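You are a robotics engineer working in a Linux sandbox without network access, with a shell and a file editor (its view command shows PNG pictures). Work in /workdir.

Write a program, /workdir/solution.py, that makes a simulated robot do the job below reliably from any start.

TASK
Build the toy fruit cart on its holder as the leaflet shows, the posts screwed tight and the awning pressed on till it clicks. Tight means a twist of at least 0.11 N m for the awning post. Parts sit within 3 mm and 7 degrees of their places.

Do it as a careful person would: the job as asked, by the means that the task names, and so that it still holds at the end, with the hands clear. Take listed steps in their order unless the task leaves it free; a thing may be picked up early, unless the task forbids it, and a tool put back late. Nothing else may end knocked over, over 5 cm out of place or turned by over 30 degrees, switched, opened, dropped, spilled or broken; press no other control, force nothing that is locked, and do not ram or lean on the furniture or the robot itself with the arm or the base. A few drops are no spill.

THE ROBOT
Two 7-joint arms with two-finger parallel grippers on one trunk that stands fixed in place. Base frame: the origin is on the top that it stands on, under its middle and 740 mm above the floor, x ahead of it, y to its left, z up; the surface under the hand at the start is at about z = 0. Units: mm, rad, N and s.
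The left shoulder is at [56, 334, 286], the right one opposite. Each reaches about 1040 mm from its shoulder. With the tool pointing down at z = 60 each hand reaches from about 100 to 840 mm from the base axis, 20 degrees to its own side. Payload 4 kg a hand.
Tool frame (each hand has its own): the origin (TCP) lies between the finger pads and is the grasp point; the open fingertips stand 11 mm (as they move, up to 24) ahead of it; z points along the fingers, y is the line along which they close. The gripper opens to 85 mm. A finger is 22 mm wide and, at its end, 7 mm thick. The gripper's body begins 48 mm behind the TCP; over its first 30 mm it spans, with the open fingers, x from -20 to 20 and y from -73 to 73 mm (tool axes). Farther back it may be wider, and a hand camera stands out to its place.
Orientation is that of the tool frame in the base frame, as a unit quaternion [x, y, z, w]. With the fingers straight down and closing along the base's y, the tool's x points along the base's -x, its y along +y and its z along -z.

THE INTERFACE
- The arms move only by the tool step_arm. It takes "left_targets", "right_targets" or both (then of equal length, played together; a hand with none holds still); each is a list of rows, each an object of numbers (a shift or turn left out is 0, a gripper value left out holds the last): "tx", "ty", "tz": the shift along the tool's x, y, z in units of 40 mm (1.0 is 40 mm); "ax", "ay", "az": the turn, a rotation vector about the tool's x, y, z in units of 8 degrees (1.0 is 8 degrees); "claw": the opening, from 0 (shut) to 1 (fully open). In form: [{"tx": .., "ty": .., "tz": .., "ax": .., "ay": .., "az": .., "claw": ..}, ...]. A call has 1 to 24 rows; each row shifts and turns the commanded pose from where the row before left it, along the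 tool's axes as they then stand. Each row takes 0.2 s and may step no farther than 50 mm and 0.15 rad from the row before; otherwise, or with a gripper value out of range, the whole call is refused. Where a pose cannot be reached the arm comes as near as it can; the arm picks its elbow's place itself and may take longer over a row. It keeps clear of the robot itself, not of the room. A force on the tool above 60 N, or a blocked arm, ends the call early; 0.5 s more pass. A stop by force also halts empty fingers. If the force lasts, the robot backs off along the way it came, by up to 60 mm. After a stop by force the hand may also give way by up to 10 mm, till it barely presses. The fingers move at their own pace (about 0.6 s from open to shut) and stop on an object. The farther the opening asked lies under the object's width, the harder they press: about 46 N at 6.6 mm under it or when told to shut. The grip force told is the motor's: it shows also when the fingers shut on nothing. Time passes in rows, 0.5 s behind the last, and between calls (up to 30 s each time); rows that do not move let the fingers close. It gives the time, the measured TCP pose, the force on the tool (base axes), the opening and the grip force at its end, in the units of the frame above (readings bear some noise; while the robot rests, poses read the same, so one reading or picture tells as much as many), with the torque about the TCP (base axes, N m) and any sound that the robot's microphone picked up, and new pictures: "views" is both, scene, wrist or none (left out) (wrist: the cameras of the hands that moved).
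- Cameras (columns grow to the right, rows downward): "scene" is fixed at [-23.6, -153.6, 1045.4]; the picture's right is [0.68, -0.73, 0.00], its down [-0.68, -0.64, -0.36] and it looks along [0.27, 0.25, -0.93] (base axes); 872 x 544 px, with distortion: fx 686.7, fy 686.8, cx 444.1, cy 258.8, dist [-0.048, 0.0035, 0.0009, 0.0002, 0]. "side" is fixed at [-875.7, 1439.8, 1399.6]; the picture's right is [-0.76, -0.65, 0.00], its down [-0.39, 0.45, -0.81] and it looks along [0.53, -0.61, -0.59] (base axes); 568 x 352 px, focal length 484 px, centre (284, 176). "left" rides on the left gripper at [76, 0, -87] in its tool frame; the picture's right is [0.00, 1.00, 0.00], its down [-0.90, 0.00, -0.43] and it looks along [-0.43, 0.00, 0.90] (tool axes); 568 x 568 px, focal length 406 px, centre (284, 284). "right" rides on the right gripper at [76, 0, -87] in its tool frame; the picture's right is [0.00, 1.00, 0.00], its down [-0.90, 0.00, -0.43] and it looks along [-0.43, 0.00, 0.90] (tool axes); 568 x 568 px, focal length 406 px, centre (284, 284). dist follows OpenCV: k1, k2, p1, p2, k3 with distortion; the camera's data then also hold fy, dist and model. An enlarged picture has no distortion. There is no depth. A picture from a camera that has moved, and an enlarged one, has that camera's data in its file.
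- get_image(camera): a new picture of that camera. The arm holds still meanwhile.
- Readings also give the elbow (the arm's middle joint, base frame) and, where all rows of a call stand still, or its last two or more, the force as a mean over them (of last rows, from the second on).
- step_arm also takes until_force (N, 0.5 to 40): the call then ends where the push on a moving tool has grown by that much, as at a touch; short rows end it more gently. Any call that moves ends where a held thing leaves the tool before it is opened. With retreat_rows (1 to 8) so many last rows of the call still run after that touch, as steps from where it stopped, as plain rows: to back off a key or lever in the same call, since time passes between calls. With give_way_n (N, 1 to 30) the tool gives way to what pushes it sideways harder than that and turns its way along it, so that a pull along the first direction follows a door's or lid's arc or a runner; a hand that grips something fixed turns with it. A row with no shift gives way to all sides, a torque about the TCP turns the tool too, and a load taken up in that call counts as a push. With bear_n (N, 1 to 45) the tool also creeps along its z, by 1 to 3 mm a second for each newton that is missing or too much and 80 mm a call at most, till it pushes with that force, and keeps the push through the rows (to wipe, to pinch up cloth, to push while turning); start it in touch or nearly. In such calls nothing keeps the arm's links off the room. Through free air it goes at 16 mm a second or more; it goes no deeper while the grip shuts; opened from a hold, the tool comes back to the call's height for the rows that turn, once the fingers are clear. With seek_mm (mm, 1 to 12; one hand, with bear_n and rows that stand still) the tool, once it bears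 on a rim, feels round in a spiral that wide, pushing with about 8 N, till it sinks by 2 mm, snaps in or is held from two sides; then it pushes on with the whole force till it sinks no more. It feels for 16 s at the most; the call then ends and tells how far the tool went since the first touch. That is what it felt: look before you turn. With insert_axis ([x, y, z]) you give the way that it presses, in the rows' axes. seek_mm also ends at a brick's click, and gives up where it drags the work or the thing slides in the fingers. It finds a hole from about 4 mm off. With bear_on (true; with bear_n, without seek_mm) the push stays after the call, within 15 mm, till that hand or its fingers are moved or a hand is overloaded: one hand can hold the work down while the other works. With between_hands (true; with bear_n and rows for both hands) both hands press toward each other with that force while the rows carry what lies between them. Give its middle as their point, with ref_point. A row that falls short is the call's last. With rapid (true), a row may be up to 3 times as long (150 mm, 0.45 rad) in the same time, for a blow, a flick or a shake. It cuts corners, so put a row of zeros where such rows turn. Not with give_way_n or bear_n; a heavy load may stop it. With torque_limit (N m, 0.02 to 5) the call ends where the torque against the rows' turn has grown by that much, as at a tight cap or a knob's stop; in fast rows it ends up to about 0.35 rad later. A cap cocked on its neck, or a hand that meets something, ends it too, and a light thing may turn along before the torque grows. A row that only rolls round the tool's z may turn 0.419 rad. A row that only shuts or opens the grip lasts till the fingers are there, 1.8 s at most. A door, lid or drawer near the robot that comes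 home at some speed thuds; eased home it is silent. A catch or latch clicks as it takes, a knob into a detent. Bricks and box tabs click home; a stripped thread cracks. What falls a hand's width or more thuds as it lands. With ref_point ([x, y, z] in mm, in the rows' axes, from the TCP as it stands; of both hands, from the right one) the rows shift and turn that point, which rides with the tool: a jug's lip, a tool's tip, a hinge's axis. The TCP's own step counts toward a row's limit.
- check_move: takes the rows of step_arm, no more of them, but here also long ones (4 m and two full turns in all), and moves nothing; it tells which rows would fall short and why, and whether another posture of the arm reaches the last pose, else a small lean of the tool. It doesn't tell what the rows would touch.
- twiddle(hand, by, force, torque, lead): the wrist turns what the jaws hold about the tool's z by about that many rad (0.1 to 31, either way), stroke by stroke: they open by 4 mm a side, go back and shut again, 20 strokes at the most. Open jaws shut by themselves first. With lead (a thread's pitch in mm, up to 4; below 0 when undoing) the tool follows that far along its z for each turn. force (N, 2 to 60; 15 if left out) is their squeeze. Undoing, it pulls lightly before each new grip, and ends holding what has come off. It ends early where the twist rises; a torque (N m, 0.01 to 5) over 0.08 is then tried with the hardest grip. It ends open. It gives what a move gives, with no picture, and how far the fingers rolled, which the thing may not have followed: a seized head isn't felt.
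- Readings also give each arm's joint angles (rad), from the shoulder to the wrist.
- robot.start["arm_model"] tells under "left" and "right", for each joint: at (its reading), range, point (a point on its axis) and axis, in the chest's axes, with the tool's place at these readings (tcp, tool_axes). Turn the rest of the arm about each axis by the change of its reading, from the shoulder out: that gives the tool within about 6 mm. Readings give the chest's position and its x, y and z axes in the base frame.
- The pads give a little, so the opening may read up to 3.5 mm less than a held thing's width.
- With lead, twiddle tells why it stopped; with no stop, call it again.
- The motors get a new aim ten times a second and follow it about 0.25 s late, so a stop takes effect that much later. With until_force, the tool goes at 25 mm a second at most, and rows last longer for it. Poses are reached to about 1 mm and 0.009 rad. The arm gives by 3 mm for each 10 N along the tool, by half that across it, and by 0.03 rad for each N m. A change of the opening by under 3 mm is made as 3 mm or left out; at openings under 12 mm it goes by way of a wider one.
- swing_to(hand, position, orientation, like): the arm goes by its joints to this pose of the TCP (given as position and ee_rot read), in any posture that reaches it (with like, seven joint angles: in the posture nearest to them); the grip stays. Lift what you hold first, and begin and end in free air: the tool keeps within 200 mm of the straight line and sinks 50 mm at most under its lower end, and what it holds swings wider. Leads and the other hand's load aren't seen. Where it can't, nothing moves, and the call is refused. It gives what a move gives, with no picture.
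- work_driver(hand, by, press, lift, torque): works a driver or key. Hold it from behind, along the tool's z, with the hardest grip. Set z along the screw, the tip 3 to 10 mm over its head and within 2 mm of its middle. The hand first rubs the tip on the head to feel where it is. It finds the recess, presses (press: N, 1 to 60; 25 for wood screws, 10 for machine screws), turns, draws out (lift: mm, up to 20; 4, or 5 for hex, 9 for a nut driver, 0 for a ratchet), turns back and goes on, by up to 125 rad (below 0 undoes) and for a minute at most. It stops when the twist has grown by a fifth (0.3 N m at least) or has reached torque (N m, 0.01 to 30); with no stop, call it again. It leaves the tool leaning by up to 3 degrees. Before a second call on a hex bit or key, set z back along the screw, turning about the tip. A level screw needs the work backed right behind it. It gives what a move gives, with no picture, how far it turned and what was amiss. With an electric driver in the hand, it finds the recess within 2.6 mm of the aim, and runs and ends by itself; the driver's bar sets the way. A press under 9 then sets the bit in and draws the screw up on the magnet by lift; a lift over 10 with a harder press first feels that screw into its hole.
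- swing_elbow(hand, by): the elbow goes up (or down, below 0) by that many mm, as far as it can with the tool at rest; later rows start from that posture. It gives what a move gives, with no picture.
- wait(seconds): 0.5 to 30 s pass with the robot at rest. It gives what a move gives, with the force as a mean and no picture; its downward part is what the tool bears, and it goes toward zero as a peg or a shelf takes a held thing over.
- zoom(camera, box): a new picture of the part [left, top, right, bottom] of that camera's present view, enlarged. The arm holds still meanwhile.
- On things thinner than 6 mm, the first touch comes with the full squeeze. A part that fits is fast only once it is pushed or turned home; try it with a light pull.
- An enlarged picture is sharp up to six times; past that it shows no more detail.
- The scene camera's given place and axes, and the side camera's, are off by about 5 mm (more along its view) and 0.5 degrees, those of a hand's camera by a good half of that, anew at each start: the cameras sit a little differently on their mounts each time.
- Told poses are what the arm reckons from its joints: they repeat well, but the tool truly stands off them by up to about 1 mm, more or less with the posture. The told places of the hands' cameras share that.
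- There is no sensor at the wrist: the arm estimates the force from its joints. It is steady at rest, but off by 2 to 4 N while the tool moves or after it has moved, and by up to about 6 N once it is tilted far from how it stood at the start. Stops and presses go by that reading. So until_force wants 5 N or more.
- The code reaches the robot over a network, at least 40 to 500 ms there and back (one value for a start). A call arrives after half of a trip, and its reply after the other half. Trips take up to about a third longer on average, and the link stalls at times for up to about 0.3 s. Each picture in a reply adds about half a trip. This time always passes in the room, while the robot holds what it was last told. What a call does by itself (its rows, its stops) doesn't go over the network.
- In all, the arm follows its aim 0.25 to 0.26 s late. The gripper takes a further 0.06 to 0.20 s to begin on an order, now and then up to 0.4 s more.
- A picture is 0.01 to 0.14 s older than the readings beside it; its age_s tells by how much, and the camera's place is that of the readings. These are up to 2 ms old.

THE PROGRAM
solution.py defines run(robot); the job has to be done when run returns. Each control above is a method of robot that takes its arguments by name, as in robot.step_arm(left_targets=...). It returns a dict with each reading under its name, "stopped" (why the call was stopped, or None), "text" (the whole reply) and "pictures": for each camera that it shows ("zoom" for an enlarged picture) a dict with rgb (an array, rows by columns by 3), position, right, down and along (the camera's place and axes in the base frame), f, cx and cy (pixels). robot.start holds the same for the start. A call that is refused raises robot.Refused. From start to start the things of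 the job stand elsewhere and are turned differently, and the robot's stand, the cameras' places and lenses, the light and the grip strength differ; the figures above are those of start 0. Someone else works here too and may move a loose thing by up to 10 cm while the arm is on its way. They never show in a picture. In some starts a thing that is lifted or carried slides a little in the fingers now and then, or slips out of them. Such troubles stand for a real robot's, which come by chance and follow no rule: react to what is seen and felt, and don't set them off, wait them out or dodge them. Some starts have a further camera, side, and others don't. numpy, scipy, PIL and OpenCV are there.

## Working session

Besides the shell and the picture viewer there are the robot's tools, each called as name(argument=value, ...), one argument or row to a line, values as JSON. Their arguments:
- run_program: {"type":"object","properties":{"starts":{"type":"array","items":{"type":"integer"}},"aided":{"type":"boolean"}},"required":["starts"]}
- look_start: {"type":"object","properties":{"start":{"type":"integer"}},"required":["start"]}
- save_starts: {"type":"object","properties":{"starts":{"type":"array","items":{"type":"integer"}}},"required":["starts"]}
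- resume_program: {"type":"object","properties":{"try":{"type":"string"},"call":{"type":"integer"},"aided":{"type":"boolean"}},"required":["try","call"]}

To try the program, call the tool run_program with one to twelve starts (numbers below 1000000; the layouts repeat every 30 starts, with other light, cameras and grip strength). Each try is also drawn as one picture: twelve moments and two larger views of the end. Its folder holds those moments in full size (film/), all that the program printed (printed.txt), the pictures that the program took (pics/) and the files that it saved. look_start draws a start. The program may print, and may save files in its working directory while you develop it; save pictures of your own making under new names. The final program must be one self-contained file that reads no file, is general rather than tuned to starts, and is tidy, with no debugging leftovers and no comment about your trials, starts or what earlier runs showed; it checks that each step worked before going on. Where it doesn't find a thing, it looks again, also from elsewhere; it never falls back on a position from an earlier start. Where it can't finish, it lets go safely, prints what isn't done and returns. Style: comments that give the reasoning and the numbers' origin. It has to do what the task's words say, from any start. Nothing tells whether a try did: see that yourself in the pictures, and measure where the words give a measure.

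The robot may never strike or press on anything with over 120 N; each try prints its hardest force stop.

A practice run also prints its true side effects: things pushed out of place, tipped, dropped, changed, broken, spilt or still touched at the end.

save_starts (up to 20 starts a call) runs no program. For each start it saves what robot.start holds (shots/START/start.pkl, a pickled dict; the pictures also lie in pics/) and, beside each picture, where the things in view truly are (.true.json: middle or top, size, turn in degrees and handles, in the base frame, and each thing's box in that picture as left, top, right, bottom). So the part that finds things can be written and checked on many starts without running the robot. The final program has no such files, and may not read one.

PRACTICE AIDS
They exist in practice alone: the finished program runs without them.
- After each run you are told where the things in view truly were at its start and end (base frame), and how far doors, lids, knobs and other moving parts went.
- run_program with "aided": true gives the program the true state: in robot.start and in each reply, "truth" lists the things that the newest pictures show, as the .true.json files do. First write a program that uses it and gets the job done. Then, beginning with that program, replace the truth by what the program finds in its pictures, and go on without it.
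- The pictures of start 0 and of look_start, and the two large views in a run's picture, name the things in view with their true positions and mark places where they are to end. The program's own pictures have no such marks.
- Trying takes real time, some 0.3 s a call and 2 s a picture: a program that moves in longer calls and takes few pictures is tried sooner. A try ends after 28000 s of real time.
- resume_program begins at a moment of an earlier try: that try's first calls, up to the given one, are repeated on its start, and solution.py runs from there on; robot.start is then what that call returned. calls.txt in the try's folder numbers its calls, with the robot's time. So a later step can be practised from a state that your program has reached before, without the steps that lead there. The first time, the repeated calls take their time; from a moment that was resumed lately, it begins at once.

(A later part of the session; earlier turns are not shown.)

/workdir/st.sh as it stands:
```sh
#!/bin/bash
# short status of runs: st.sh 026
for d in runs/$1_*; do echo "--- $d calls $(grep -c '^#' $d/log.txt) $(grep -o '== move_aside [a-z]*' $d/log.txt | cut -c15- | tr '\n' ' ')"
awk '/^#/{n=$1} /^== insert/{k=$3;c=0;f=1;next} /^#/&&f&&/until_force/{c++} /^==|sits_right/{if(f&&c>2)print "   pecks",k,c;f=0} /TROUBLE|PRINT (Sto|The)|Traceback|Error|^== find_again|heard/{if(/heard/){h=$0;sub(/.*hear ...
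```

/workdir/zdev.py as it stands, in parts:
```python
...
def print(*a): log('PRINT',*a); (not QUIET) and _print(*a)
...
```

```bash
cd /workdir && cat src/c_vision.py
```

```text
# ---------------------------------------------------------------- pictures

# How each colour looks beside the table's brown: ln(red / green), ln(blue / green) and
# ln(brightness), then the spread of the two ratios and that of the brightness.
COLOURS = {"table": (0.0, 0.0, -0.1, 0.045, 0.45), "tan": (0.01, -0.16, -0.07, 0.045, 0.4),
           "card": (0.11, -0.27, -0.1, 0.07, 0.45), "grey": (-0.2, 0.22, -0.15, 0.045, 0.3),
           "white": (-0.16, 0.14, 0.5, 0.045, 0.25), "cream": (-0.08, -0.03, 0.4, 0.045, 0.25),
           "black": (-0.08, 0.09, -1.3, 0.08, 0.35), "blue": (-0.5, 0.66, -0.1, 0.15, 0.55),
           "red": (0.9, 0.08, -0.35, 0.19, 0.55), "yellow": (0.03, -0.95, -0.05, 0.2, 0.55),
           "purple": (0.28, 0.8, -0.3, 0.14, 0.55), "green": (-0.8, -0.55, -0.4, 0.18, 0.55),
           "orange": (0.35, -0.5, 0.0, 0.09, 0.4)}
MIXED_PAINTS = {"steel": ("grey", "white", "cream"), "spokes": ("yellow", "red", "orange"),
                "crate": ("card", "tan"), "card": ("card", "tan"), "wood": ("table", "tan"),
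                "print": ("white", "grey")}
# What else a paint may look like: with the light full on it, and in the shade.
GLARE = {"cream": ("white",)}
SHADE = {"cream": ("tan",), "tan": ("table",), "crate": ("table",), "white": ("grey",)}


@lru_cache(maxsize=None)
def colours_of(paint, glare=False, shade=False):
    """1 for each of COLOURS that the paint may show."""
    shown = MIXED_PAINTS.get(paint, (paint,)) + GLARE.get(paint, ()) * glare + SHADE.get(paint, ()) * shade
    return np.array([colour in shown for colour in COLOURS], np.float32)


class View:
    """A picture with its pinhole camera. `masks` are (shape, pose) of what rides in front of it."""

    def __init__(self, picture, camera, masks=()):
        rgb = np.asarray(picture["rgb"])
        self.f, self.centre = picture["f"], np.array([picture["cx"], picture["cy"]])
        if "dist" in picture:
            cx, cy = self.centre - 0.5
            lens = np.array([[self.f, 0, cx], [0, picture.get("fy", self.f), cy], [0, 0, 1]])
            plain = np.array([[self.f, 0, cx], [0, self.f, cy], [0, 0, 1]])
            rgb = cv2.undistort(rgb, lens, np.asarray(picture["dist"], float), None, plain)
        self.rgb = cv2.GaussianBlur(rgb.astype(np.float32), (0, 0), 0.8)
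        self.size = np.array(rgb.shape[1::-1])
        self.camera, self.masks, self.beside = camera, list(masks), {}
        self.table = self.table_colour()

    def table_colour(self):
        """The table is the one large brown thing before the robot, and serves as the white card."""
        pixels = self.sample(self.rgb, self.grid) + 1
        red, blue = pixels[..., 0] / pixels[..., 1], pixels[..., 2] / pixels[..., 1]
        ahead = np.all(np.abs(self.on_level(self.grid, 0) - (300, 0, 0)) < (350, 520, 1), axis=-1)
        brown = ahead & (red > 1.1) & (red < 1.4) & (blue > 0.68) & (blue < 0.9)
        return np.median(pixels[brown], 0) if brown.mean() > 0.03 else np.array([140.0, 117.0, 96.0])

    def shares(self, rgb):
        """How far each pixel belongs to each of COLOURS, along a new last axis."""
        relative = (rgb / self.table).astype(np.float32)
        red, green, blue = np.moveaxis(np.log(relative + 0.05), -1, 0)[..., None]
        light = np.log(relative.mean(-1, keepdims=True) + 0.01)
        a, b, level, spread, light_spread = np.array(list(COLOURS.values()), np.float32).T
        burnt = (rgb[..., :1] > 250) & (rgb[..., 1:2] < 250)      # an overexposed red may truly be any higher
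        red = np.where(burnt, np.maximum(red, green + a), red)
        off = ((red - green - a) ** 2 + (blue - green - b) ** 2) / spread ** 2 + ((light - level) / light_spread) ** 2
        likely = (1 + off / 8) ** -6 * (0.1 / spread) ** 2
        return likely / (likely.sum(-1, keepdims=True) + 3e-4)

    @cached_property
    def grid(self):
        """Every third pixel's place; the searches work at this size."""
        return np.stack(np.meshgrid(*[np.arange(1.5, length, 3) for length in self.size]), -1)

    @cached_property
    def grid_shares(self):
        return self.shares(self.sample(self.rgb, self.grid))

    def free(self, things):
        """1 for the grid's pixels that neither the masks nor these (shape, pose) cover, else 0."""
        free = np.ones(self.grid.shape[:2], np.float32)
        for shape, pose in self.masks + list(things):
            key = id(shape), pose.tobytes()
            if key not in self.beside:
                far, _ = cast_all([(shape, pose)], self.camera[:3, 3], self.rays(self.grid.reshape(-1, 2)), 1.5)
                self.beside[key] = np.isinf(far).reshape(free.shape)
            free *= self.beside[key]
        return free

    def project(self, points):
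        local = carry(inv(self.camera), points)
        return self.centre + self.f * local[..., :2] / np.maximum(local[..., 2:], 1.0)

    def inside(self, pixels, border=0.0):
        return np.all((pixels > border) & (pixels < self.size - border), axis=-1)

    def rays(self, pixels):
        flat = (np.asarray(pixels, float) - self.centre) / self.f
        return unit(np.concatenate([flat, np.ones_like(flat[..., :1])], -1)) @ self.camera[:3, :3].T

    def on_level(self, pixels, z):
        rays, eye = self.rays(pixels), self.camera[:3, 3]
        return eye + rays * (z - eye[2]) / np.minimum(rays[..., 2:], -1e-3)

    def mm_per_pixel(self, points):
        return norm(points - self.camera[:3, 3], axis=-1) / self.f

    @staticmethod
    def sample(image, pixels):
        """Values at pixel places (the first pixel's middle is at 0.5, 0.5); 0 outside."""
        at = np.clip(pixels - 0.5, -9, 9999).astype(np.float32)
        return cv2.remap(image, at[..., 0], at[..., 1], cv2.INTER_LINEAR)


def cast_all(things, eye, rays, swell=0.0):
    """Distance and paint of the first of some (shape, pose) that each ray meets."""
    far, paint = np.full(len(rays), np.inf), np.full(len(rays), "", "U8")
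    for shape, pose in things:
        length, _, met = shape.cast(carry(inv(pose), eye), rays @ pose[:3, :3], swell)
        first = length < far
        far[first], paint[first] = length[first], met[first]
    return far, paint


# ---------------------------------------------------------------- measuring a thing by its edges

def visible_edges(shape, pose, view, others=()):
    """The model's edge points that the view should show.

    Two rays pass each point, a hair to either side. The edge shows where nothing lies before it
    and the rays meet different paints or different faces. Returns the points (in the shape's
    frame), the edges' normals in the picture, and the paints behind and ahead of each normal."""
    eye = carry(inv(pose), view.camera[:3, 3])
    points, along, face_a, face_b = np.split(shape.edges, 4, axis=1)
    sight = points - eye
    front_a, front_b = (face_a * sight).sum(1) < 0, (face_b * sight).sum(1) < 0
    keep = (front_a != front_b) | ((face_a * face_b).sum(1) < 0.85)
    keep &= view.inside(view.project(carry(pose, points)), 6)
    slant = norm(np.cross(unit(sight), along), axis=1)
    keep &= slant > 0.2                                             # an edge seen end-on has no normal
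    points, along, sight, slant = points[keep], along[keep], sight[keep], slant[keep]
    far, aside = norm(sight, axis=1), unit(np.cross(sight, along))
    rays = [unit(sight + side * 0.15 * aside) for side in (-1, 1)]
    (far_a, face_a, paint_a), (far_b, face_b, paint_b) = [shape.cast(eye, ray) for ray in rays]
    far_a, far_b = np.minimum(far_a, 1e4), np.minimum(far_b, 1e4)
    step = np.abs(((rays[0] * far_a[:, None] - rays[1] * far_b[:, None]) * face_a).sum(1))
    keep = (paint_a != paint_b) | ((paint_a != "") & (((face_a * face_b).sum(1) < 0.85) | (step > 1.0)))
    keep &= (np.maximum(far_a, far_b) > far - 0.5) & (np.abs(np.minimum(far_a, far_b) - far) < 3.2 / slant)
    points, aside, along, far, paint_a, paint_b = [v[keep] for v in (points, aside, along, far, paint_a, paint_b)]

    # Other things hide some of the points, and lend their paint to the background of others.
    world, eye = carry(pose, points), view.camera[:3, 3]
    rays = unit(world - eye)
    hidden = cast_all(view.masks, eye, rays, 1.5)[0] < far
    if others:
        hidden |= cast_all(others, eye, rays, 0.6)[0] < far - 2.5
        behind = cast_all(others, eye, rays)[1]
        paint_a, paint_b = np.where(paint_a == "", behind, paint_a), np.where(paint_b == "", behind, paint_b)
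    pixels = view.project(world)
    tangent = unit(view.project(carry(pose, points + 0.1 * along)) - pixels)
    normal = tangent[:, ::-1] * (1, -1)
    normal *= np.sign(((view.project(carry(pose, points + 0.1 * aside)) - pixels) * normal).sum(1))[:, None]
    return [v[~hidden] for v in (points, normal, paint_a, paint_b)]


class Edges:
    """A model's edges, each paired with the best edge across it in the picture, within `reach` mm.

    An edge in the picture is a peak of the colour's slope. It is the better the more the colours
    to its sides are the expected paints, and the nearer it lies."""

    def __init__(self, shape, pose, view, others, reach):
        self.view = view
        self.points, self.normal, paint_a, paint_b = visible_edges(shape, pose, view, others)
        self.outline = paint_a != paint_b
        world = carry(pose, self.points)
        self.scale, self.found = view.mm_per_pixel(world), view.project(world)
        self.expected, self.weight = self.found, np.zeros(len(world))
        if not len(world):
            return
        reach = max(reach / np.median(self.scale), 2.0)
        steps = np.arange(-math.ceil(reach) - 2.5, math.ceil(reach) + 3, 0.5)
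        rgb = view.sample(view.rgb, self.found[:, None] + steps[:, None] * self.normal[:, None])
        slope = norm(rgb[:, 5:-3] - rgb[:, 3:-5], axis=2)
        shares = view.shares(rgb)

        def like(paints, other):
            """How like these paints the colours are; where there is none, how unlike the other side's."""
            own, rest = [np.einsum("nlc,nc->nl", shares, np.array([colours_of(name, True, shade) for name in names]))
                         for names, shade in ((paints, True), (other, False))]
            return np.where(paints[:, None] == "", 1 - rest, own)

        behind, ahead = like(paint_a, paint_b)[:, :-8], like(paint_b, paint_a)[:, 8:]
        worth = (slope / (slope + 6) * (0.15 + 0.85 * behind) * (0.15 + 0.85 * ahead))[:, 1:-1]
        worth *= (slope[:, 1:-1] >= slope[:, :-2]) & (slope[:, 1:-1] > slope[:, 2:])
        rows, best = np.arange(len(world)), (worth * np.exp(-0.5 * (steps[5:-5] / reach) ** 2)).argmax(1)
        before, peak, after = [slope[rows, best + k] for k in range(3)]
        fine = np.clip(0.25 * (after - before) / np.maximum(2 * peak - before - after, 1e-3), -0.25, 0.25)
        self.found = self.found + (steps[5 + best] + fine)[:, None] * self.normal
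        self.worth = (worth * np.where(self.outline, 1.0, 0.5)[:, None]).astype(np.float32)
        self.weight = self.worth[rows, best]

    def votes(self, place, trials):
        """How well the picture supports each row of `trials`, where place(row) is the model's pose."""
        if not len(self.points):
            return 0.0
        moved = [self.view.project(carry(place(0.1 * step), self.points)) for step in np.eye(6)]
        slopes = [((pixels - self.expected) * self.normal).sum(1) / 0.1 for pixels in moved]
        slack = max(1, round(2 / np.median(self.scale)))        # a millimetre, in the half pixels of `worth`
        worth = cv2.blur(cv2.dilate(self.worth, np.ones((1, 2 * slack + 1))), (2 * slack + 1, 1))
        worth[:, [0, -1]] = 0
        columns = np.clip(2 * trials @ slopes + worth.shape[1] / 2, 0, worth.shape[1] - 1).astype(int)
        return worth[np.arange(len(worth)), columns].sum(1)

    def misses(self, pose):
        """By how many mm each edge of the model at this pose misses its partner."""
        return ((self.view.project(carry(pose, self.points)) - self.found) * self.normal).sum(1) * self.scale

    def borne_out(self, pose):
        """For each edge of the outline: does the picture show it?"""
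        near = np.abs(self.misses(pose)) < np.maximum(0.7, 1.3 * self.scale)
        return (near & (self.weight > 0.2))[self.outline]

    def closeness(self, pose):
        return self.weight * np.exp(-(self.misses(pose) / np.maximum(0.4, 0.7 * self.scale)) ** 2)


def least_squares(residuals, weights, tolerance, sigma, start):
    """Gauss-Newton with a Cauchy loss of this tolerance and a prior of these sigmas about zero."""
    x = np.array(start, float)
    for _ in range(4):
        error = residuals(x)
        slopes = np.stack([(residuals(x + 0.01 * step) - error) / 0.01 for step in np.eye(len(x))], 1)
        weighted = slopes.T * weights / (1 + (error / tolerance) ** 2)
        information = weighted @ slopes + np.diag(np.asarray(sigma, float) ** -2)
        x -= np.linalg.solve(information, weighted @ error + x / np.square(sigma))
    return x


def edge_weights(sets):
    """Neighbouring edges err alike, so that a view counts as 40 edges that are good to 0.6 pixels, or 0.25 mm."""
    return np.concatenate([edges.weight * 40 / max(edges.weight.sum(), 40) / np.maximum(0.25, 0.6 * edges.scale) ** 2
                           for edges in sets])


class Fit(NamedTuple):
    pose: np.ndarray
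    count: int          # of the outline's points, that the pictures bear out
    share: float        # the same, as a share of those that should show
    score: float        # how many edges of any kind match, and how closely: tells rival poses apart


def measure(shape, pose, views, others, sigma, reaches, axes=None):
    """Fits a pose to the views.

    `sigma` tells how far the pose may be off, as shifts and turns in `axes` (else the base's axes,
    at the thing's middle). `reaches` are the search widths of the rounds. Where the first is wide, an
    edge is easily taken for its neighbour; so the three loosest ways to move are first tried out in full."""
    axes = shift(*carry(pose, shape.middle)) if axes is None else axes
    relative, x = inv(axes) @ pose, np.zeros(6)

    def place(x):
        return axes @ twist(x) @ relative

    for number, reach in enumerate(reaches):
        sets = [Edges(shape, place(x), view, others, reach) for view in views]
        if sum(edges.outline.sum() for edges in sets) < 15:
            return Fit(pose, 0, 0.0, 0.0)
        if number == 0 and reach > 4:
            loosest = np.argsort(np.multiply(sigma, np.repeat([1, math.radians(shape.radius / 2)], 3)))[3:]
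            trials = np.zeros((21 ** 3, 6))
            trials[:, loosest] = list(product(np.linspace(-1.3, 1.3, 21), repeat=3))
            likely = np.exp(-0.05 * np.square(trials).sum(1))
            x = sigma * trials[np.argmax(likely * sum(edges.votes(place, sigma * trials) for edges in sets))]
        else:
            x = least_squares(lambda x: np.concatenate([edges.misses(place(x)) for edges in sets]),
                              edge_weights(sets), max(0.3, reach / 3), sigma, x)
    shown = np.concatenate([edges.borne_out(place(x)) for edges in sets])
    return Fit(place(x), shown.sum(), shown.mean(), sum(edges.closeness(place(x)).sum() for edges in sets))


def calibrate(shape, pose, views, others):
    """Finds how a hand's camera truly sits, from views of one thing on the table from several sides and heights.

    The mount's error turns with the hand while the thing stays, which tells the two apart.
    Corrects the views' cameras. Returns the correction, in the camera's axes, and the thing's pose."""
    told, x = [view.camera for view in views], np.zeros(12)

    def arrange(x):
        for view, camera in zip(views, told):
            view.camera = camera @ twist(x[:6])
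        return pose @ twist(x[6:])

    def misses(x):
        place = arrange(x)
        return np.concatenate([edges.misses(place) for edges in sets])

    # At first each view finds the thing by itself, as they do not agree yet.
    places = [measure(shape, pose, [view], others, (14, 14, 10, 0.3, 0.3, 1), (22, 3, 1.5, 1)).pose for view in views]
    sigma = (3, 3, 5, 0.3, 0.3, 0.3) + (20, 20, 0.1, 0.03, 0.03, 10)       # of the mount, and of a thing on the table
    for reach in (3, 2, 1):
        sets = [Edges(shape, place, view, others, reach) for view, place in zip(views, places)]
        for tolerance in (reach, reach / 3):
            x = least_squares(misses, edge_weights(sets), tolerance, sigma, x)
        places = [arrange(x)] * len(views)
    return twist(x[:6]), arrange(x)


def lettering(view, pose):
    """How much fine white print shows on the holder's plate at -x, where it should say "< HANDLE"."""
    plate = np.stack(np.meshgrid(np.arange(-95, -42, 0.5), np.arange(-19, 19, 0.5), [4.0]), -1)[:, :, 0]
    pale = view.sample(view.rgb, view.project(carry(pose, plate))).min(-1)
    return cv2.morphologyEx(pale, cv2.MORPH_TOPHAT, np.ones((9, 9))).mean()


# ---------------------------------------------------------------- searching the table

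def resting(shape, attitude=turn()):
    """The pose in which a shape rests on the table, turned like this, its middle over the origin."""
    return shift(*-carry(attitude, shape.middle)[:2], -bottom(shape, attitude)) @ attitude


def probes(shape, pose):
    """Points just under the painted skin with their paints, and points on the table round its foot."""
    step = max(2.0, shape.radius / 25)
    line = np.arange(-shape.radius - 7 * step, shape.radius + 7 * step, step)
    grid = np.stack(np.meshgrid(line, line, [0.0]), -1).reshape(-1, 3)
    middle, pick = carry(pose, shape.middle), np.random.default_rng(0).permutation
    inner, paints, foot = [], [], []
    for way, count in (((0.6, 0, 1), 20), ((-0.6, 0, 1), 20), ((0, 0.6, 1), 20), ((0, -0.6, 1), 20), ((0, 0, 1), 50)):
        eye = middle + 1e4 * np.array(way)
        rays = unit(grid + middle - eye)
        far, paint = cast_all([(shape, pose)], eye, rays)
        hit = pick(np.flatnonzero(~np.isin(paint, ("", "steel", "crate"))))
        points = eye + rays[hit] * (far[hit, None] + 1.5)
        inner.append(points[:count])
        paints.append(paint[hit[:count]])
        foot.append(points[points[:, 2] < 50])
    beside = cKDTree(grid[np.isfinite(far), :2]).query(grid[:, :2])[0] > 2.5 * step
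    close = cKDTree(np.vstack(foot)[:, :2]).query(grid[:, :2])[0] < 5 * step
    return np.vstack(inner), np.concatenate(paints), pick(grid[beside & close])[:60]


class Search:
    """Rates places for a shape in one resting pose: its paints should show on it and not around it."""

    def __init__(self, shape, rest, views, frees):
        self.rest, self.views, self.frees = rest, views, frees
        self.inner, self.paints, self.outer = probes(shape, rest)
        corners, diagonals = carry(rest, shape.corners), np.array(list(product(BOTH, BOTH, [0])))
        self.extremes = 0.75 * corners[(corners @ diagonals.T).argmax(0)]
        names, counts = np.unique(self.paints, return_counts=True)
        self.main = names[counts.argmax()]
        self.maps = [{name: cv2.GaussianBlur(view.grid_shares @ colours_of(name) * free, (0, 0), 0.7) for name in names}
                     for view, free in zip(views, frees)]

    @staticmethod
    def spread(points, places):
        """The points as they would lie for each row of x, y, yaw."""
        cos, sin = np.cos(np.radians(places[:, 2:])), np.sin(np.radians(places[:, 2:]))
        x, y, z = points.T
        return np.stack([places[:, :1] + cos * x - sin * y, places[:, 1:2] + sin * x + cos * y, z + 0 * cos], -1)

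    def rate(self, places):
        """A rating up to 1 for each view and each place."""
        world, ratings = self.spread(np.vstack([self.inner, self.outer]), places), []
        for view, maps, free in zip(self.views, self.maps, self.frees):
            inner, outer = np.split(view.project(world) / 3, [len(self.inner)], axis=1)
            right = sum(view.sample(image, inner[:, self.paints == name]).sum(1) for name, image in maps.items())
            wrong = view.sample(free, inner).sum(1) - right
            ratings.append((right - 0.7 * wrong) / len(self.inner) - 0.7 * view.sample(maps[self.main], outer).mean(1))
        return np.array(ratings)

    def total(self, places):
        """A view in which something unknown stands before the thing must not outvote the others."""
        return np.maximum(self.rate(places), 0).sum(0)

    def best(self, allowed, count, yaws, cell):
        """The best few poses with their ratings, among those whose every point allowed(points) lets through."""
        level = self.inner[:, 2].mean()
        seeds = np.vstack([view.on_level(view.grid[maps[self.main] > 0.5], level)
                           for view, maps in zip(self.views, self.maps)])
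        cells = np.unique((seeds[allowed(seeds), :2] / cell).round(), axis=0)
        cells = np.unique(np.vstack([cells + step for step in ((0, 0), (1, 0), (-1, 0), (0, 1), (0, -1))]), axis=0)
        places = np.vstack([np.c_[cells * cell, np.full(len(cells), yaw)] for yaw in yaws])
        places = places[allowed(self.spread(self.extremes, places)).all(1)]
        if not len(places):
            return []
        total = np.concatenate([self.total(rows) for rows in np.array_split(places, 1 + len(places) // 2000)])
        moves, found = np.array(list(product(range(-2, 3), repeat=3))), []
        while len(found) < count and total.max() > 0.1:
            place = places[total.argmax()]
            total[norm(places[:, :2] - place[:2], axis=1) < 2.5 * cell] = 0
            for fine in (0.4, 0.15):
                rows = place + moves * fine * (cell, cell, 15)
                place = rows[self.total(rows).argmax()]
            found.append((shift(*place[:2]) @ turn(z=place[2]) @ self.rest, self.rate(place[None])[:, 0]))
        return found


# ---------------------------------------------------------------- searching for what has fallen

def sphere(count):
    """So many evenly spread directions."""
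    k = np.arange(count)
    z, around = 1 - (2 * k + 1) / count, k * math.pi * (3 - math.sqrt(5))
    return np.c_[np.sqrt(1 - z * z) * np.cos(around), np.sqrt(1 - z * z) * np.sin(around), z]


WAYS = sphere(150)


@lru_cache(maxsize=None)
def silhouettes(shape):
    """The shape from each of WAYS: 40 points on it, their paints, and 40 points just beside it; about its middle."""
    step, random = shape.radius / 26, np.random.default_rng(0)
    grid = step * np.array(list(product(range(-32, 33), range(-32, 33), [0])))
    points, paints = [], []
    for way in WAYS:
        eye = 1e4 * way
        rays = unit(Rotation.align_vectors([way], [(0, 0, 1)])[0].apply(grid) - eye)
        far, _, paint = shape.cast(eye + shape.middle, rays)
        hit = np.flatnonzero(np.isfinite(far))
        gap, nearest = cKDTree(grid[hit]).query(grid)
        on = random.choice(hit[paint[hit] != "steel"], 40)
        beside = random.choice(np.flatnonzero((gap > 1.2 * step + 0.5) & (gap < 2.5 * step + 2)), 40)
        both = np.r_[on, beside]
        points.append(eye + rays[both] * far[hit[nearest[both]], None])
        paints.append(paint[on])
    return np.array(points, np.float32), np.array(paints)


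class Tumbled:
    """Looks for a thing that lies any way up, on anything, in pictures from several sides."""

    def __init__(self, shape, views, others):
        self.shape, self.views, self.others = shape, views, others
        self.points, paints = silhouettes(shape)
        names, index = np.unique(paints, return_inverse=True)
        self.layers = np.c_[index.reshape(paints.shape), np.full(paints.shape, len(names))]
        colours = np.max([colours_of(name, True) for name in names], 0)
        self.maps, self.depths, self.evidence = [], [], []
        for view in views:
            # A known thing may hide this one, or may be what shows its colours: such pixels have no say.
            eye, rays, size = view.camera[:3, 3], view.rays(view.grid.reshape(-1, 2)), view.grid.shape[:2]
            far, paint = cast_all(others + view.masks, eye, rays, 1.0)
            kinds, index = np.unique(paint, return_inverse=True)
            alike = np.array([colours @ colours_of(kind, True) > 0 for kind in kinds])[index].reshape(size)
            own = cv2.dilate(alike.astype(np.uint8), np.ones((3, 3))) == 0
            shares = cv2.morphologyEx(view.grid_shares, cv2.MORPH_CLOSE, np.ones((3, 3)))     # paints over lettering
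            shown = np.minimum(shares @ colours, 1) * own
            on = [(np.minimum(shares @ colours_of(name, True), 1) + np.minimum(shares @ colours, 1))
                  * np.where(own, 1, 0.6) - 1 for name in names]
            layers = [cv2.GaussianBlur(np.float32(image), (0, 0), 0.7) for image in on + [-shown]]
            self.maps.append(np.stack(layers, -1))
            self.depths.append(far.reshape(size))
            self.evidence.append(shown)

    def lookup(self, number, points):
        """The grid's row and column at which a view shows the points, and whether it can."""
        view = self.views[number]
        pixels = view.project(points)
        column, row = np.moveaxis(np.clip(pixels / 3, 0, np.array(view.grid.shape[1::-1]) - 1).astype(int), -1, 0)
        bare = norm(points - view.camera[:3, 3], axis=-1) < self.depths[number][row, column] + 4
        return row, column, view.inside(pixels) & bare

    def lump(self, near):
        """The middle of the thickest lump of space within 160 mm of `near` that shows the thing's colours, or None."""
        line = np.arange(-160, 161, 4)
        cells = np.stack(np.meshgrid(near[0] + line, near[1] + line, np.arange(2, 190, 4)), -1).reshape(-1, 3)
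        votes = 0
        for number, shown in enumerate(self.evidence):
            row, column, open_view = self.lookup(number, cells)
            votes += (2 * shown[row, column] - 1) * open_view
        lump = cells[votes > 1.3]
        if len(lump) < 10:
            return None
        tree, some = cKDTree(lump), lump[::1 + len(lump) // 500]
        middle = some[tree.query_ball_point(some, 20, return_length=True).argmax()]
        for _ in range(3):
            middle = lump[tree.query_ball_point(middle, 1.2 * self.shape.radius)].mean(0)
        return middle

    def rate(self, turns, places):
        """For each turn and place of the middle: its paints should show on it, and not beside it."""
        total = 0
        for number, view in enumerate(self.views):
            way = (np.einsum("nij,ni->nj", turns, view.camera[:3, 3] - places) @ WAYS.T).argmax(1)
            row, column, open_view = self.lookup(number, self.points[way] @ turns.swapaxes(1, 2) + places[:, None])
            total += 2 * (self.maps[number][row, column, self.layers[way]] * open_view).mean(1)
        return total / len(self.views)

    def anyhow(self, middle):
        """Fits in any attitude. Many guesses climb side by side, by ever smaller random steps, and the worse ones
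        drop out. The edges then decide between the last few and their mirror images."""
        shape, random = self.shape, np.random.default_rng(0)
        hull = shape.corners[ConvexHull(shape.corners).vertices] - shape.middle
        turns = Rotation.random(6000, random_state=0).as_matrix()
        places = np.tile(middle, (6000, 1))
        worth = self.rate(turns, places)
        for count, size in zip((200, 150, 100, 70, 50, 35, 25, 15, 10), (1, 0.8, 0.65, 0.5, 0.4, 0.3, 0.2, 0.15, 0.1)):
            best = np.repeat(np.argsort(-worth)[:count], 50)
            steps = size * random.normal(size=(len(best), 6)) * (np.arange(len(best)) % 50 > 0)[:, None]
            turns = Rotation.from_rotvec(0.25 * steps[:, :3]).as_matrix() @ turns[best]
            places = places[best] + (2 + shape.radius / 10) * steps[:, 3:]
            places[:, 2] = np.maximum(places[:, 2], -(turns[:, 2] @ hull.T).min(1))
            worth = self.rate(turns, places)
            best = 50 * np.arange(count) + worth.reshape(count, 50).argmax(1)
            turns, places, worth = turns[best], places[best], worth[best]
        poses = []
        for k in np.argsort(-worth):
            pose = shift(*places[k])
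            pose[:3, :3] = turns[k]
            if len(poses) < 3 and all(distance(pose, other)[1] > 15 for other in poses):
                poses.append(pose)
        poses += [poses[0] @ flip for flip in (turn(x=180), turn(y=180), turn(z=180), turn(z=90))]
        return [measure(shape, pose @ shift(*-shape.middle), self.views, self.others, (4, 4, 4, 6, 6, 6), (4, 3, 2, 1))
                for pose in poses]

    def flat(self, middle, attitude):
        """Fits that rest on the table in this attitude: these are found even if half of the thing lies in the shade."""
        rest, spots = resting(self.shape, attitude), middle[:2] + list(product(range(-24, 25, 4), repeat=2))
        places = np.c_[spots, np.full(len(spots), carry(rest, self.shape.middle)[2])]
        options = []
        for yaw in range(0, 360, 12):
            worth = self.rate(np.tile((turn(z=yaw) @ rest)[:3, :3], (len(places), 1, 1)), places)
            options.append((worth.max(), shift(*spots[worth.argmax()]) @ turn(z=yaw) @ rest))
        return [measure(self.shape, pose, self.views, self.others, (8, 8, 1, 2, 2, 10), (12, 3, 2, 1))
                for _, pose in sorted(options, key=lambda option: -option[0])[:3]]

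    def fits(self, near, attitudes):
        middle = self.lump(near)
        if middle is None:
            return []
        return self.anyhow(middle) + [fit for attitude in attitudes for fit in self.flat(middle, attitude)]
```

```bash
cd /workdir; ./st.sh 062 30 | cut -c1-150; grep "^stock" runs/062_start36[78]/log.txt | cut -c1-900
```

```text
--- runs/062_start357 calls 137 chassis handle handle handle handle handle 
   #101 == find_again handle[105.4 64.2 -0.0 y113.2 t0.0]
   #112 !! TROUBLE the handle slipped out of the fingers
   #112 == find_again handle[74.4 85.6 55.4 y112.1 t11.9]
   #121 !! TROUBLE there was no room to take the handle
   #121 == find_again handle[65.2 116.2 11.9 y139.9 t89.5]
   #129 !! TROUBLE there was no room to take the handle
   #129 == find_again handle[65.7 116.0 12.8 y139.9 t89.8]
   #137 !! TROUBLE there was no room to take the handle
   #137 Traceback (most recent call last):
   #137 Traceback (most recent call last):
   #137     if _TR[-3:]==[str(e)]*3 and 'slipped' not in str(e): raise RuntimeError('dev stop, thrice the same')
   #137 RuntimeError: dev stop, thrice the same
--- runs/062_start367 calls 344 chassis chassis deck 
   #284 heard: snap 22
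   #289 == find_again sign[444.7 171.2 4.0 y102.7 t0.0]
   #342 PRINT The cart is built.
--- runs/062_start368 calls 59 
   #57 PRINT Stopped, as not found: sign. Not fitted: chassis, wheels, wheels, handle, deck, post, post, purple, oran
runs/062_start367/log.txt:stock [-200. -620.] [1090.  960.] leaflet[1001.6 266.7 0.0 y-63.5 t0.0] awning[587.0 -269.0 0.0 y46.7 t0.0] chassis[290.4 272.2 -0.0 y91.6 t0.0] wheels[413.5 280.3 24.9 y98.9 t0.0] wheels[419.7 504.2 24.9 y4.1 t0.0] post[293.3 -328.8 0.0 y-19.0 t0.0] post[362.8 -167.1 0.0 y3.7 t0.0] handle[154.7 287.8 -0.0 y109.4 t0.0] purple[212.8 -305.8 -0.0 y140.6 t0.0] orange[202.5 24.4 -0.0 y22.0 t0.0] green[171.2 -143.6 -0.0 y7.8 t0.0] deck[430.8 -14.9 -0.0 y85.5 t0.0] holder[346.2 30.1 -0.0 y90.0 t0.0] sign[444.7 171.2 4.0 y102.7 t0.0] carton[645.9 518.0 -0.0 y91.4 t0.0] wheel rest[408.1 318.7 -0.0 y98.8 t0.0] sign rest[444.6 171.0 -0.0 y102.8 t0.0] missing []
runs/062_start368/log.txt:stock [ -90. -620.] [680. 590.] leaflet[566.7 113.5 0.0 y-88.3 t0.0] awning[532.0 -275.4 -0.0 y76.6 t0.0] chassis[259.7 218.1 0.0 y89.1 t0.0] wheels[238.6 471.8 24.9 y-8.7 t0.0] wheels[72.9 183.5 24.9 y2.7 t0.0] post[432.6 -251.5 -0.0 y-10.6 t0.0] post[307.9 -432.9 -0.0 y15.6 t0.0] handle[142.4 -42.4 -0.0 y52.3 t0.0] purple[363.2 -200.2 -0.0 y68.4 t0.0] orange[113.5 27.4 -0.0 y73.1 t0.0] green[71.4 -154.4 -0.0 y111.8 t0.0] deck[401.7 -3.2 -0.0 y84.2 t0.0] holder[297.2 -22.1 -0.0 y89.5 t0.0] carton[600.6 476.1 0.0 y91.9 t0.0] wheel rest[375.1 268.2 -0.0 y89.9 t0.0] missing ['sign']
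runs/062_start368/log.txt:stock [ -90. -620.] [680. 590.] leaflet[566.7 113.5 0.0 y-88.3 t0.0] awning[532.0 -275.4 -0.0 y76.6 t0.0] chassis[259.7 218.1 0.0 y89.1 t0.0] wheels[238.6 471.8 24.9 y-8.7 t0.0] wheels[72.9 183.5 24.9 y2.7 t0.0] post[432.6 -251.5 -0.0 y-10.6 t0.0] post[307.9 -432.9 -0.0 y15.6 t0.0] handle[142.4 -42.4 -0.0 y52.3 t0.0] purple[363.2 -200.2 -0.0 y68.4 t0.0] orange[113.5 27.4 -0.0 y73.1 t0.0] green[71.4 -154.4 -0.0 y111.8 t0.0] deck[401.7 -3.2 -0.0 y84.2 t0.0] holder[297.2 -22.1 -0.0 y89.5 t0.0] carton[600.6 476.1 0.0 y91.9 t0.0] wheel rest[375.1 268.2 -0.0 y89.9 t0.0] missing ['sign']
runs/062_start368/log.txt:stock [ -90. -620.] [680. 590.] leaflet[566.7 113.5 0.0 y-88.3 t0.0] awning[532.0 -275.4 -0.0 y76.6 t0.0] chassis[259.7 218.1 0.0 y89.1 t0.0] wheels[238.6 471.8 24.9 y-8.7 t0.0] wheels[72.9 183.5 24.9 y2.7 t0.0] post[432.6 -251.5 -0.0 y-10.6 t0.0] post[307.9 -432.9 -0.0 y15.6 t0.0] handle[142.4 -42.4 -0.0 y52.3 t0.0] purple[363.2 -200.2 -0.0 y68.4 t0.0] orange[113.5 27.4 -0.0 y73.1 t0.0] green[71.4 -154.4 -0.0 y111.8 t0.0] deck[401.7 -3.2 -0.0 y84.2 t0.0] holder[297.2 -22.1 -0.0 y89.5 t0.0] carton[600.6 476.1 0.0 y91.9 t0.0] wheel rest[375.1 268.2 -0.0 y89.9 t0.0] missing ['sign']
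runs/062_start368/log.txt:stock [ -90. -620.] [680. 590.] leaflet[566.7 113.5 0.0 y-88.3 t0.0] awning[532.0 -275.4 -0.0 y76.6 t0.0] chassis[259.7 218.1 0.0 y89.1 t0.0] wheels[238.6 471.8 24.9 y-8.7 t0.0] wheels[72.9 183.5 24.9 y2.7 t0.0] post[432.6 -251.5 -0.0 y-10.6 t0.0] post[307.9 -432.9 -0.0 y15.6 t0.0] handle[142.4 -42.4 -0.0 y52.3 t0.0] purple[363.2 -200.2 -0.0 y68.4 t0.0] orange[113.5 27.4 -0.0 y73.1 t0.0] green[71.4 -154.4 -0.0 y111.8 t0.0] deck[401.7 -3.2 -0.0 y84.2 t0.0] holder[297.2 -22.1 -0.0 y89.5 t0.0] carton[600.6 476.1 0.0 y91.9 t0.0] wheel rest[375.1 268.2 -0.0 y89.9 t0.0] missing ['sign']
runs/062_start368/log.txt:stock [ -90. -620.] [680. 590.] leaflet[566.7 113.5 0.0 y-88.3 t0.0] awning[532.0 -275.4 -0.0 y76.6 t0.0] chassis[259.7 218.1 0.0 y89.1 t0.0] wheels[238.6 471.8 24.9 y-8.7 t0.0] wheels[72.9 183.5 24.9 y2.7 t0.0] post[432.6 -251.5 -0.0 y-10.6 t0.0] post[307.9 -432.9 -0.0 y15.6 t0.0] handle[142.4 -42.4 -0.0 y52.3 t0.0] purple[363.2 -200.2 -0.0 y68.4 t0.0] orange[113.5 27.4 -0.0 y73.1 t0.0] green[71.4 -154.4 -0.0 y111.8 t0.0] deck[401.7 -3.2 -0.0 y84.2 t0.0] holder[297.2 -22.1 -0.0 y89.5 t0.0] carton[600.6 476.1 0.0 y91.9 t0.0] wheel rest[375.1 268.2 -0.0 y89.9 t0.0] missing ['sign']
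runs/062_start368/log.txt:stock [ -90. -620.] [680. 590.] leaflet[566.7 113.5 0.0 y-88.3 t0.0] awning[532.0 -275.4 -0.0 y76.6 t0.0] chassis[259.7 218.1 0.0 y89.1 t0.0] wheels[238.6 471.8 24.9 y-8.7 t0.0] wheels[72.9 183.5 24.9 y2.7 t0.0] post[432.6 -251.5 -0.0 y-10.6 t0.0] post[307.9 -432.9 -0.0 y15.6 t0.0] handle[142.4 -42.4 -0.0 y52.3 t0.0] purple[363.2 -200.2 -0.0 y68.4 t0.0] orange[113.5 27.4 -0.0 y73.1 t0.0] green[71.4 -154.4 -0.0 y111.8 t0.0] deck[401.7 -3.2 -0.0 y84.2 t0.0] holder[297.2 -22.1 -0.0 y89.5 t0.0] carton[600.6 476.1 0.0 y91.9 t0.0] wheel rest[375.1 268.2 -0.0 y89.9 t0.0] missing ['sign']
runs/062_start368/log.txt:stock [ -90. -620.] [680. 590.] leaflet[566.7 113.5 0.0 y-88.3 t0.0] awning[532.0 -275.4 -0.0 y76.6 t0.0] chassis[259.7 218.1 0.0 y89.1 t0.0] wheels[238.6 471.8 24.9 y-8.7 t0.0] wheels[72.9 183.5 24.9 y2.7 t0.0] post[432.6 -251.5 -0.0 y-10.6 t0.0] post[307.9 -432.9 -0.0 y15.6 t0.0] handle[142.4 -42.4 -0.0 y52.3 t0.0] purple[363.2 -200.2 -0.0 y68.4 t0.0] orange[113.5 27.4 -0.0 y73.1 t0.0] green[71.4 -154.4 -0.0 y111.8 t0.0] deck[401.7 -3.2 -0.0 y84.2 t0.0] holder[297.2 -22.1 -0.0 y89.5 t0.0] carton[600.6 476.1 0.0 y91.9 t0.0] wheel rest[375.1 268.2 -0.0 y89.9 t0.0] missing ['sign']
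runs/062_start368/log.txt:stock [ -90. -620.] [680. 590.] leaflet[566.7 113.5 0.0 y-88.3 t0.0] awning[532.0 -275.4 -0.0 y76.6 t0.0] chassis[259.7 218.1 0.0 y89.1 t0.0] wheels[238.6 471.8 24.9 y-8.7 t0.0] wheels[72.9 183.5 24.9 y2.7 t0.0] post[432.6 -251.5 -0.0 y-10.6 t0.0] post[307.9 -432.9 -0.0 y15.6 t0.0] handle[142.4 -42.4 -0.0 y52.3 t0.0] purple[363.2 -200.2 -0.0 y68.4 t0.0] orange[113.5 27.4 -0.0 y73.1 t0.0] green[71.4 -154.4 -0.0 y111.8 t0.0] deck[401.7 -3.2 -0.0 y84.2 t0.0] holder[297.2 -22.1 -0.0 y89.5 t0.0] carton[600.6 476.1 0.0 y91.9 t0.0] wheel rest[375.1 268.2 -0.0 y89.9 t0.0] missing ['sign']
runs/062_start368/log.txt:stock [ -90. -620.] [680. 590.] leaflet[566.7 113.5 0.0 y-88.3 t0.0] awning[532.0 -275.4 -0.0 y76.6 t0.0] chassis[259.7 218.1 0.0 y89.1 t0.0] wheels[238.6 471.8 24.9 y-8.7 t0.0] wheels[72.9 183.5 24.9 y2.7 t0.0] post[432.6 -251.5 -0.0 y-10.6 t0.0] post[307.9 -432.9 -0.0 y15.6 t0.0] handle[142.4 -42.4 -0.0 y52.3 t0.0] purple[363.2 -200.2 -0.0 y68.4 t0.0] orange[113.5 27.4 -0.0 y73.1 t0.0] green[71.4 -154.4 -0.0 y111.8 t0.0] deck[401.7 -3.2 -0.0 y84.2 t0.0] holder[297.2 -22.1 -0.0 y89.5 t0.0] carton[600.6 476.1 0.0 y91.9 t0.0] wheel rest[375.1 268.2 -0.0 y89.9 t0.0] missing ['sign']
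runs/062_start368/log.txt:stock [ -90. -620.] [680. 590.] leaflet[566.7 113.5 0.0 y-88.3 t0.0] awning[532.0 -275.4 -0.0 y76.6 t0.0] chassis[259.7 218.1 0.0 y89.1 t0.0] wheels[238.6 471.8 24.9 y-8.7 t0.0] wheels[72.9 183.5 24.9 y2.7 t0.0] post[432.6 -251.5 -0.0 y-10.6 t0.0] post[307.9 -432.9 -0.0 y15.6 t0.0] handle[142.4 -42.4 -0.0 y52.3 t0.0] purple[363.2 -200.2 -0.0 y68.4 t0.0] orange[113.5 27.4 -0.0 y73.1 t0.0] green[71.4 -154.4 -0.0 y111.8 t0.0] deck[401.7 -3.2 -0.0 y84.2 t0.0] holder[297.2 -22.1 -0.0 y89.5 t0.0] carton[600.6 476.1 0.0 y91.9 t0.0] wheel rest[375.1 268.2 -0.0 y89.9 t0.0] missing ['sign']
runs/062_start368/log.txt:stock [ -90. -620.] [680. 590.] leaflet[566.7 113.5 0.0 y-88.3 t0.0] awning[532.0 -275.4 -0.0 y76.6 t0.0] chassis[259.7 218.1 0.0 y89.1 t0.0] wheels[238.6 471.8 24.9 y-8.7 t0.0] wheels[72.9 183.5 24.9 y2.7 t0.0] post[432.6 -251.5 -0.0 y-10.6 t0.0] post[307.9 -432.9 -0.0 y15.6 t0.0] handle[142.4 -42.4 -0.0 y52.3 t0.0] purple[363.2 -200.2 -0.0 y68.4 t0.0] orange[113.5 27.4 -0.0 y73.1 t0.0] green[71.4 -154.4 -0.0 y111.8 t0.0] deck[401.7 -3.2 -0.0 y84.2 t0.0] holder[297.2 -22.1 -0.0 y89.5 t0.0] carton[600.6 476.1 0.0 y91.9 t0.0] wheel rest[375.1 268.2 -0.0 y89.9 t0.0] missing ['sign']
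```

View /workdir/runs/062_start367/film.png

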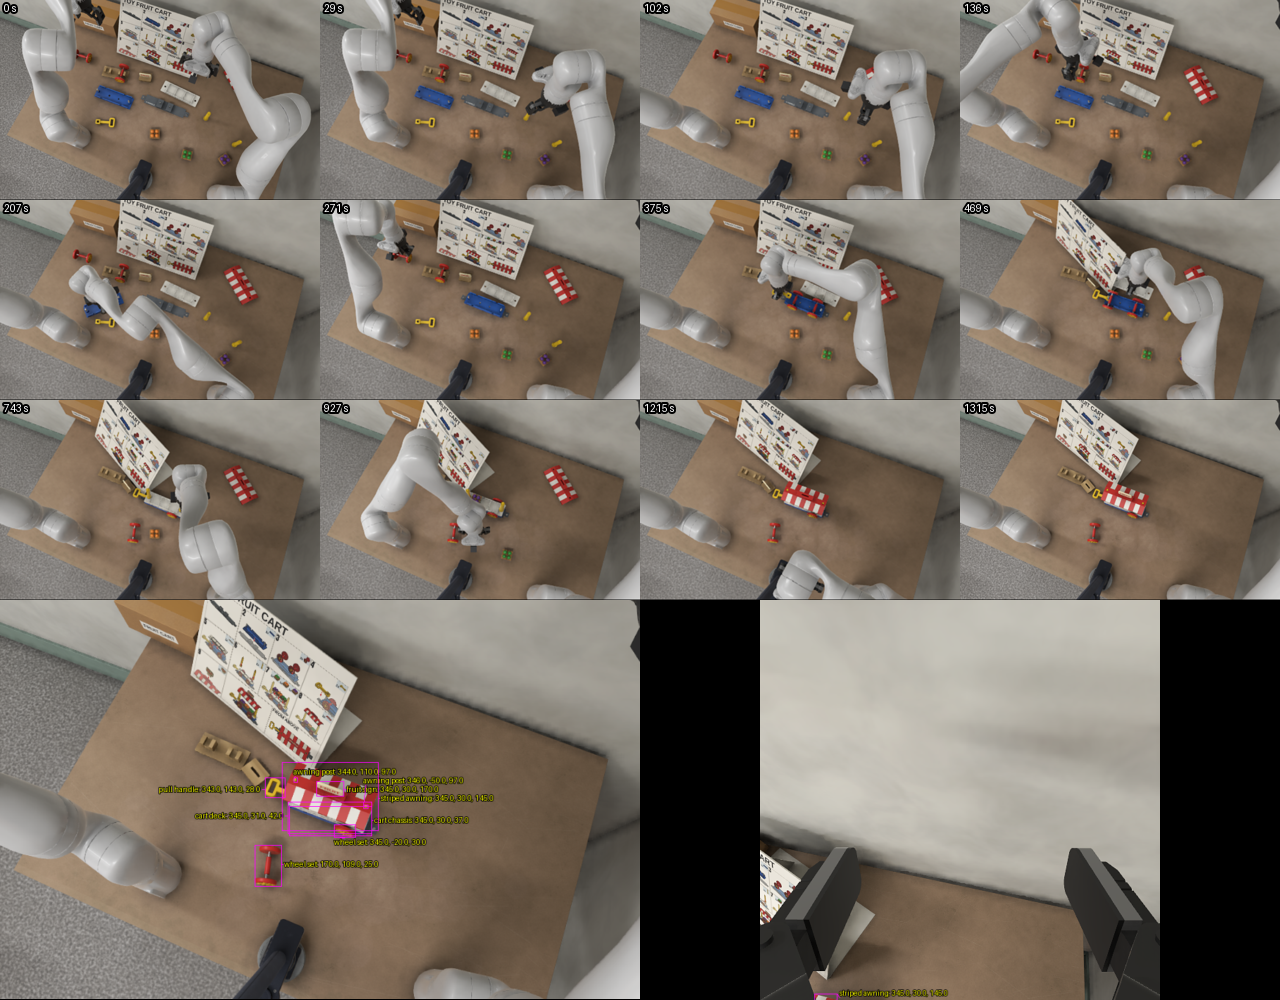

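```bash
cd /workdir && cat truth.py | head -30; ls shots | tr '\n' ' '; echo; ls runs/062_start367/pics | head -30 | tr '\n' ' '; cat runs/062_start367/pics/$(ls runs/062_start367/pics | grep json | sed -n 6p); cat x_survey.py; python3 - <<'E'
import glob,cv2,numpy as np
for s in (367,368):
    fs=sorted(glob.glob(f'runs/062_start{s}/pics/*.png'))
    print([f.split('/')[-1] for f in fs[:16]])
    fs=[f for f in fs if not f.split('/')[-1].startswith('000')][:11]
    ims=[cv2.resize(cv2.imread(f),(380,380) if 'scene' not in f else (760,380)) for f in fs]
    cv2.imwrite(f'v/s{s}.png',np.vstack([np.hstack(ims[:4]),np.hstack(ims[4:8]),np.hstack(ims[8:11])]))
E
```

```text
import json
def truth(s):
    T={}
    for c in ['scene','left','right','side']:
        try: d=json.load(open(f'shots/{s}/pics/000_{c}.true.json'))
        except: continue
        for t in d['things']: T[(t['name'],tuple(t['centre']))]=t
    return list(T.values())
0 1 10 100 101 102 103 104 105 106 107 108 109 11 110 111 112 113 114 115 116 117 118 12 120 121 122 123 124 125 126 127 128 129 13 130 131 132 133 134 135 136 137 138 139 14 140 141 142 143 144 145 146 147 148 149 15 150 151 152 153 154 155 156 157 158 159 16 17 18 19 2 20 21 22 23 24 25 26 27 28 29 3 4 5 54 6 7 8 9 
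000_left.json 000_left.png 000_right.json 000_right.png 000_scene.json 000_scene.png 000_side.json 000_side.png 004_right.json 004_right.png 005_right.json 005_right.png 007_right.json 007_right.png 008_right.json 008_right.png 010_right.json 010_right.png 017_left.json 017_left.png 018_left.json 018_left.png 020_left.json 020_left.png 021_left.json 021_left.png 023_left.json 023_left.png 027_scene.json 027_scene.png {"position": [362.1, -250.5, 465.2], "right": [0.6415, 0.7672, -0.0026], "down": [0.6949, -0.5795, 0.4258], "along": [0.3252, -0.275, -0.9048], "f": 405.7, "cx": 284.0, "cy": 284.0, "age_s": 0.101}def _b(self):
    self.survey()
Job.build=_b
['000_left.png', '000_right.png', '000_scene.png', '000_side.png', '004_right.png', '005_right.png', '007_right.png', '008_right.png', '010_right.png', '017_left.png', '018_left.png', '020_left.png', '021_left.png', '023_left.png', '027_scene.png', '030_right.png']
['000_left.png', '000_right.png', '000_scene.png', '000_side.png', '004_left.png', '005_left.png', '007_left.png', '008_left.png', '010_left.png', '017_right.png', '018_right.png', '020_right.png', '021_right.png', '023_right.png', '027_scene.png', '030_left.png']
```

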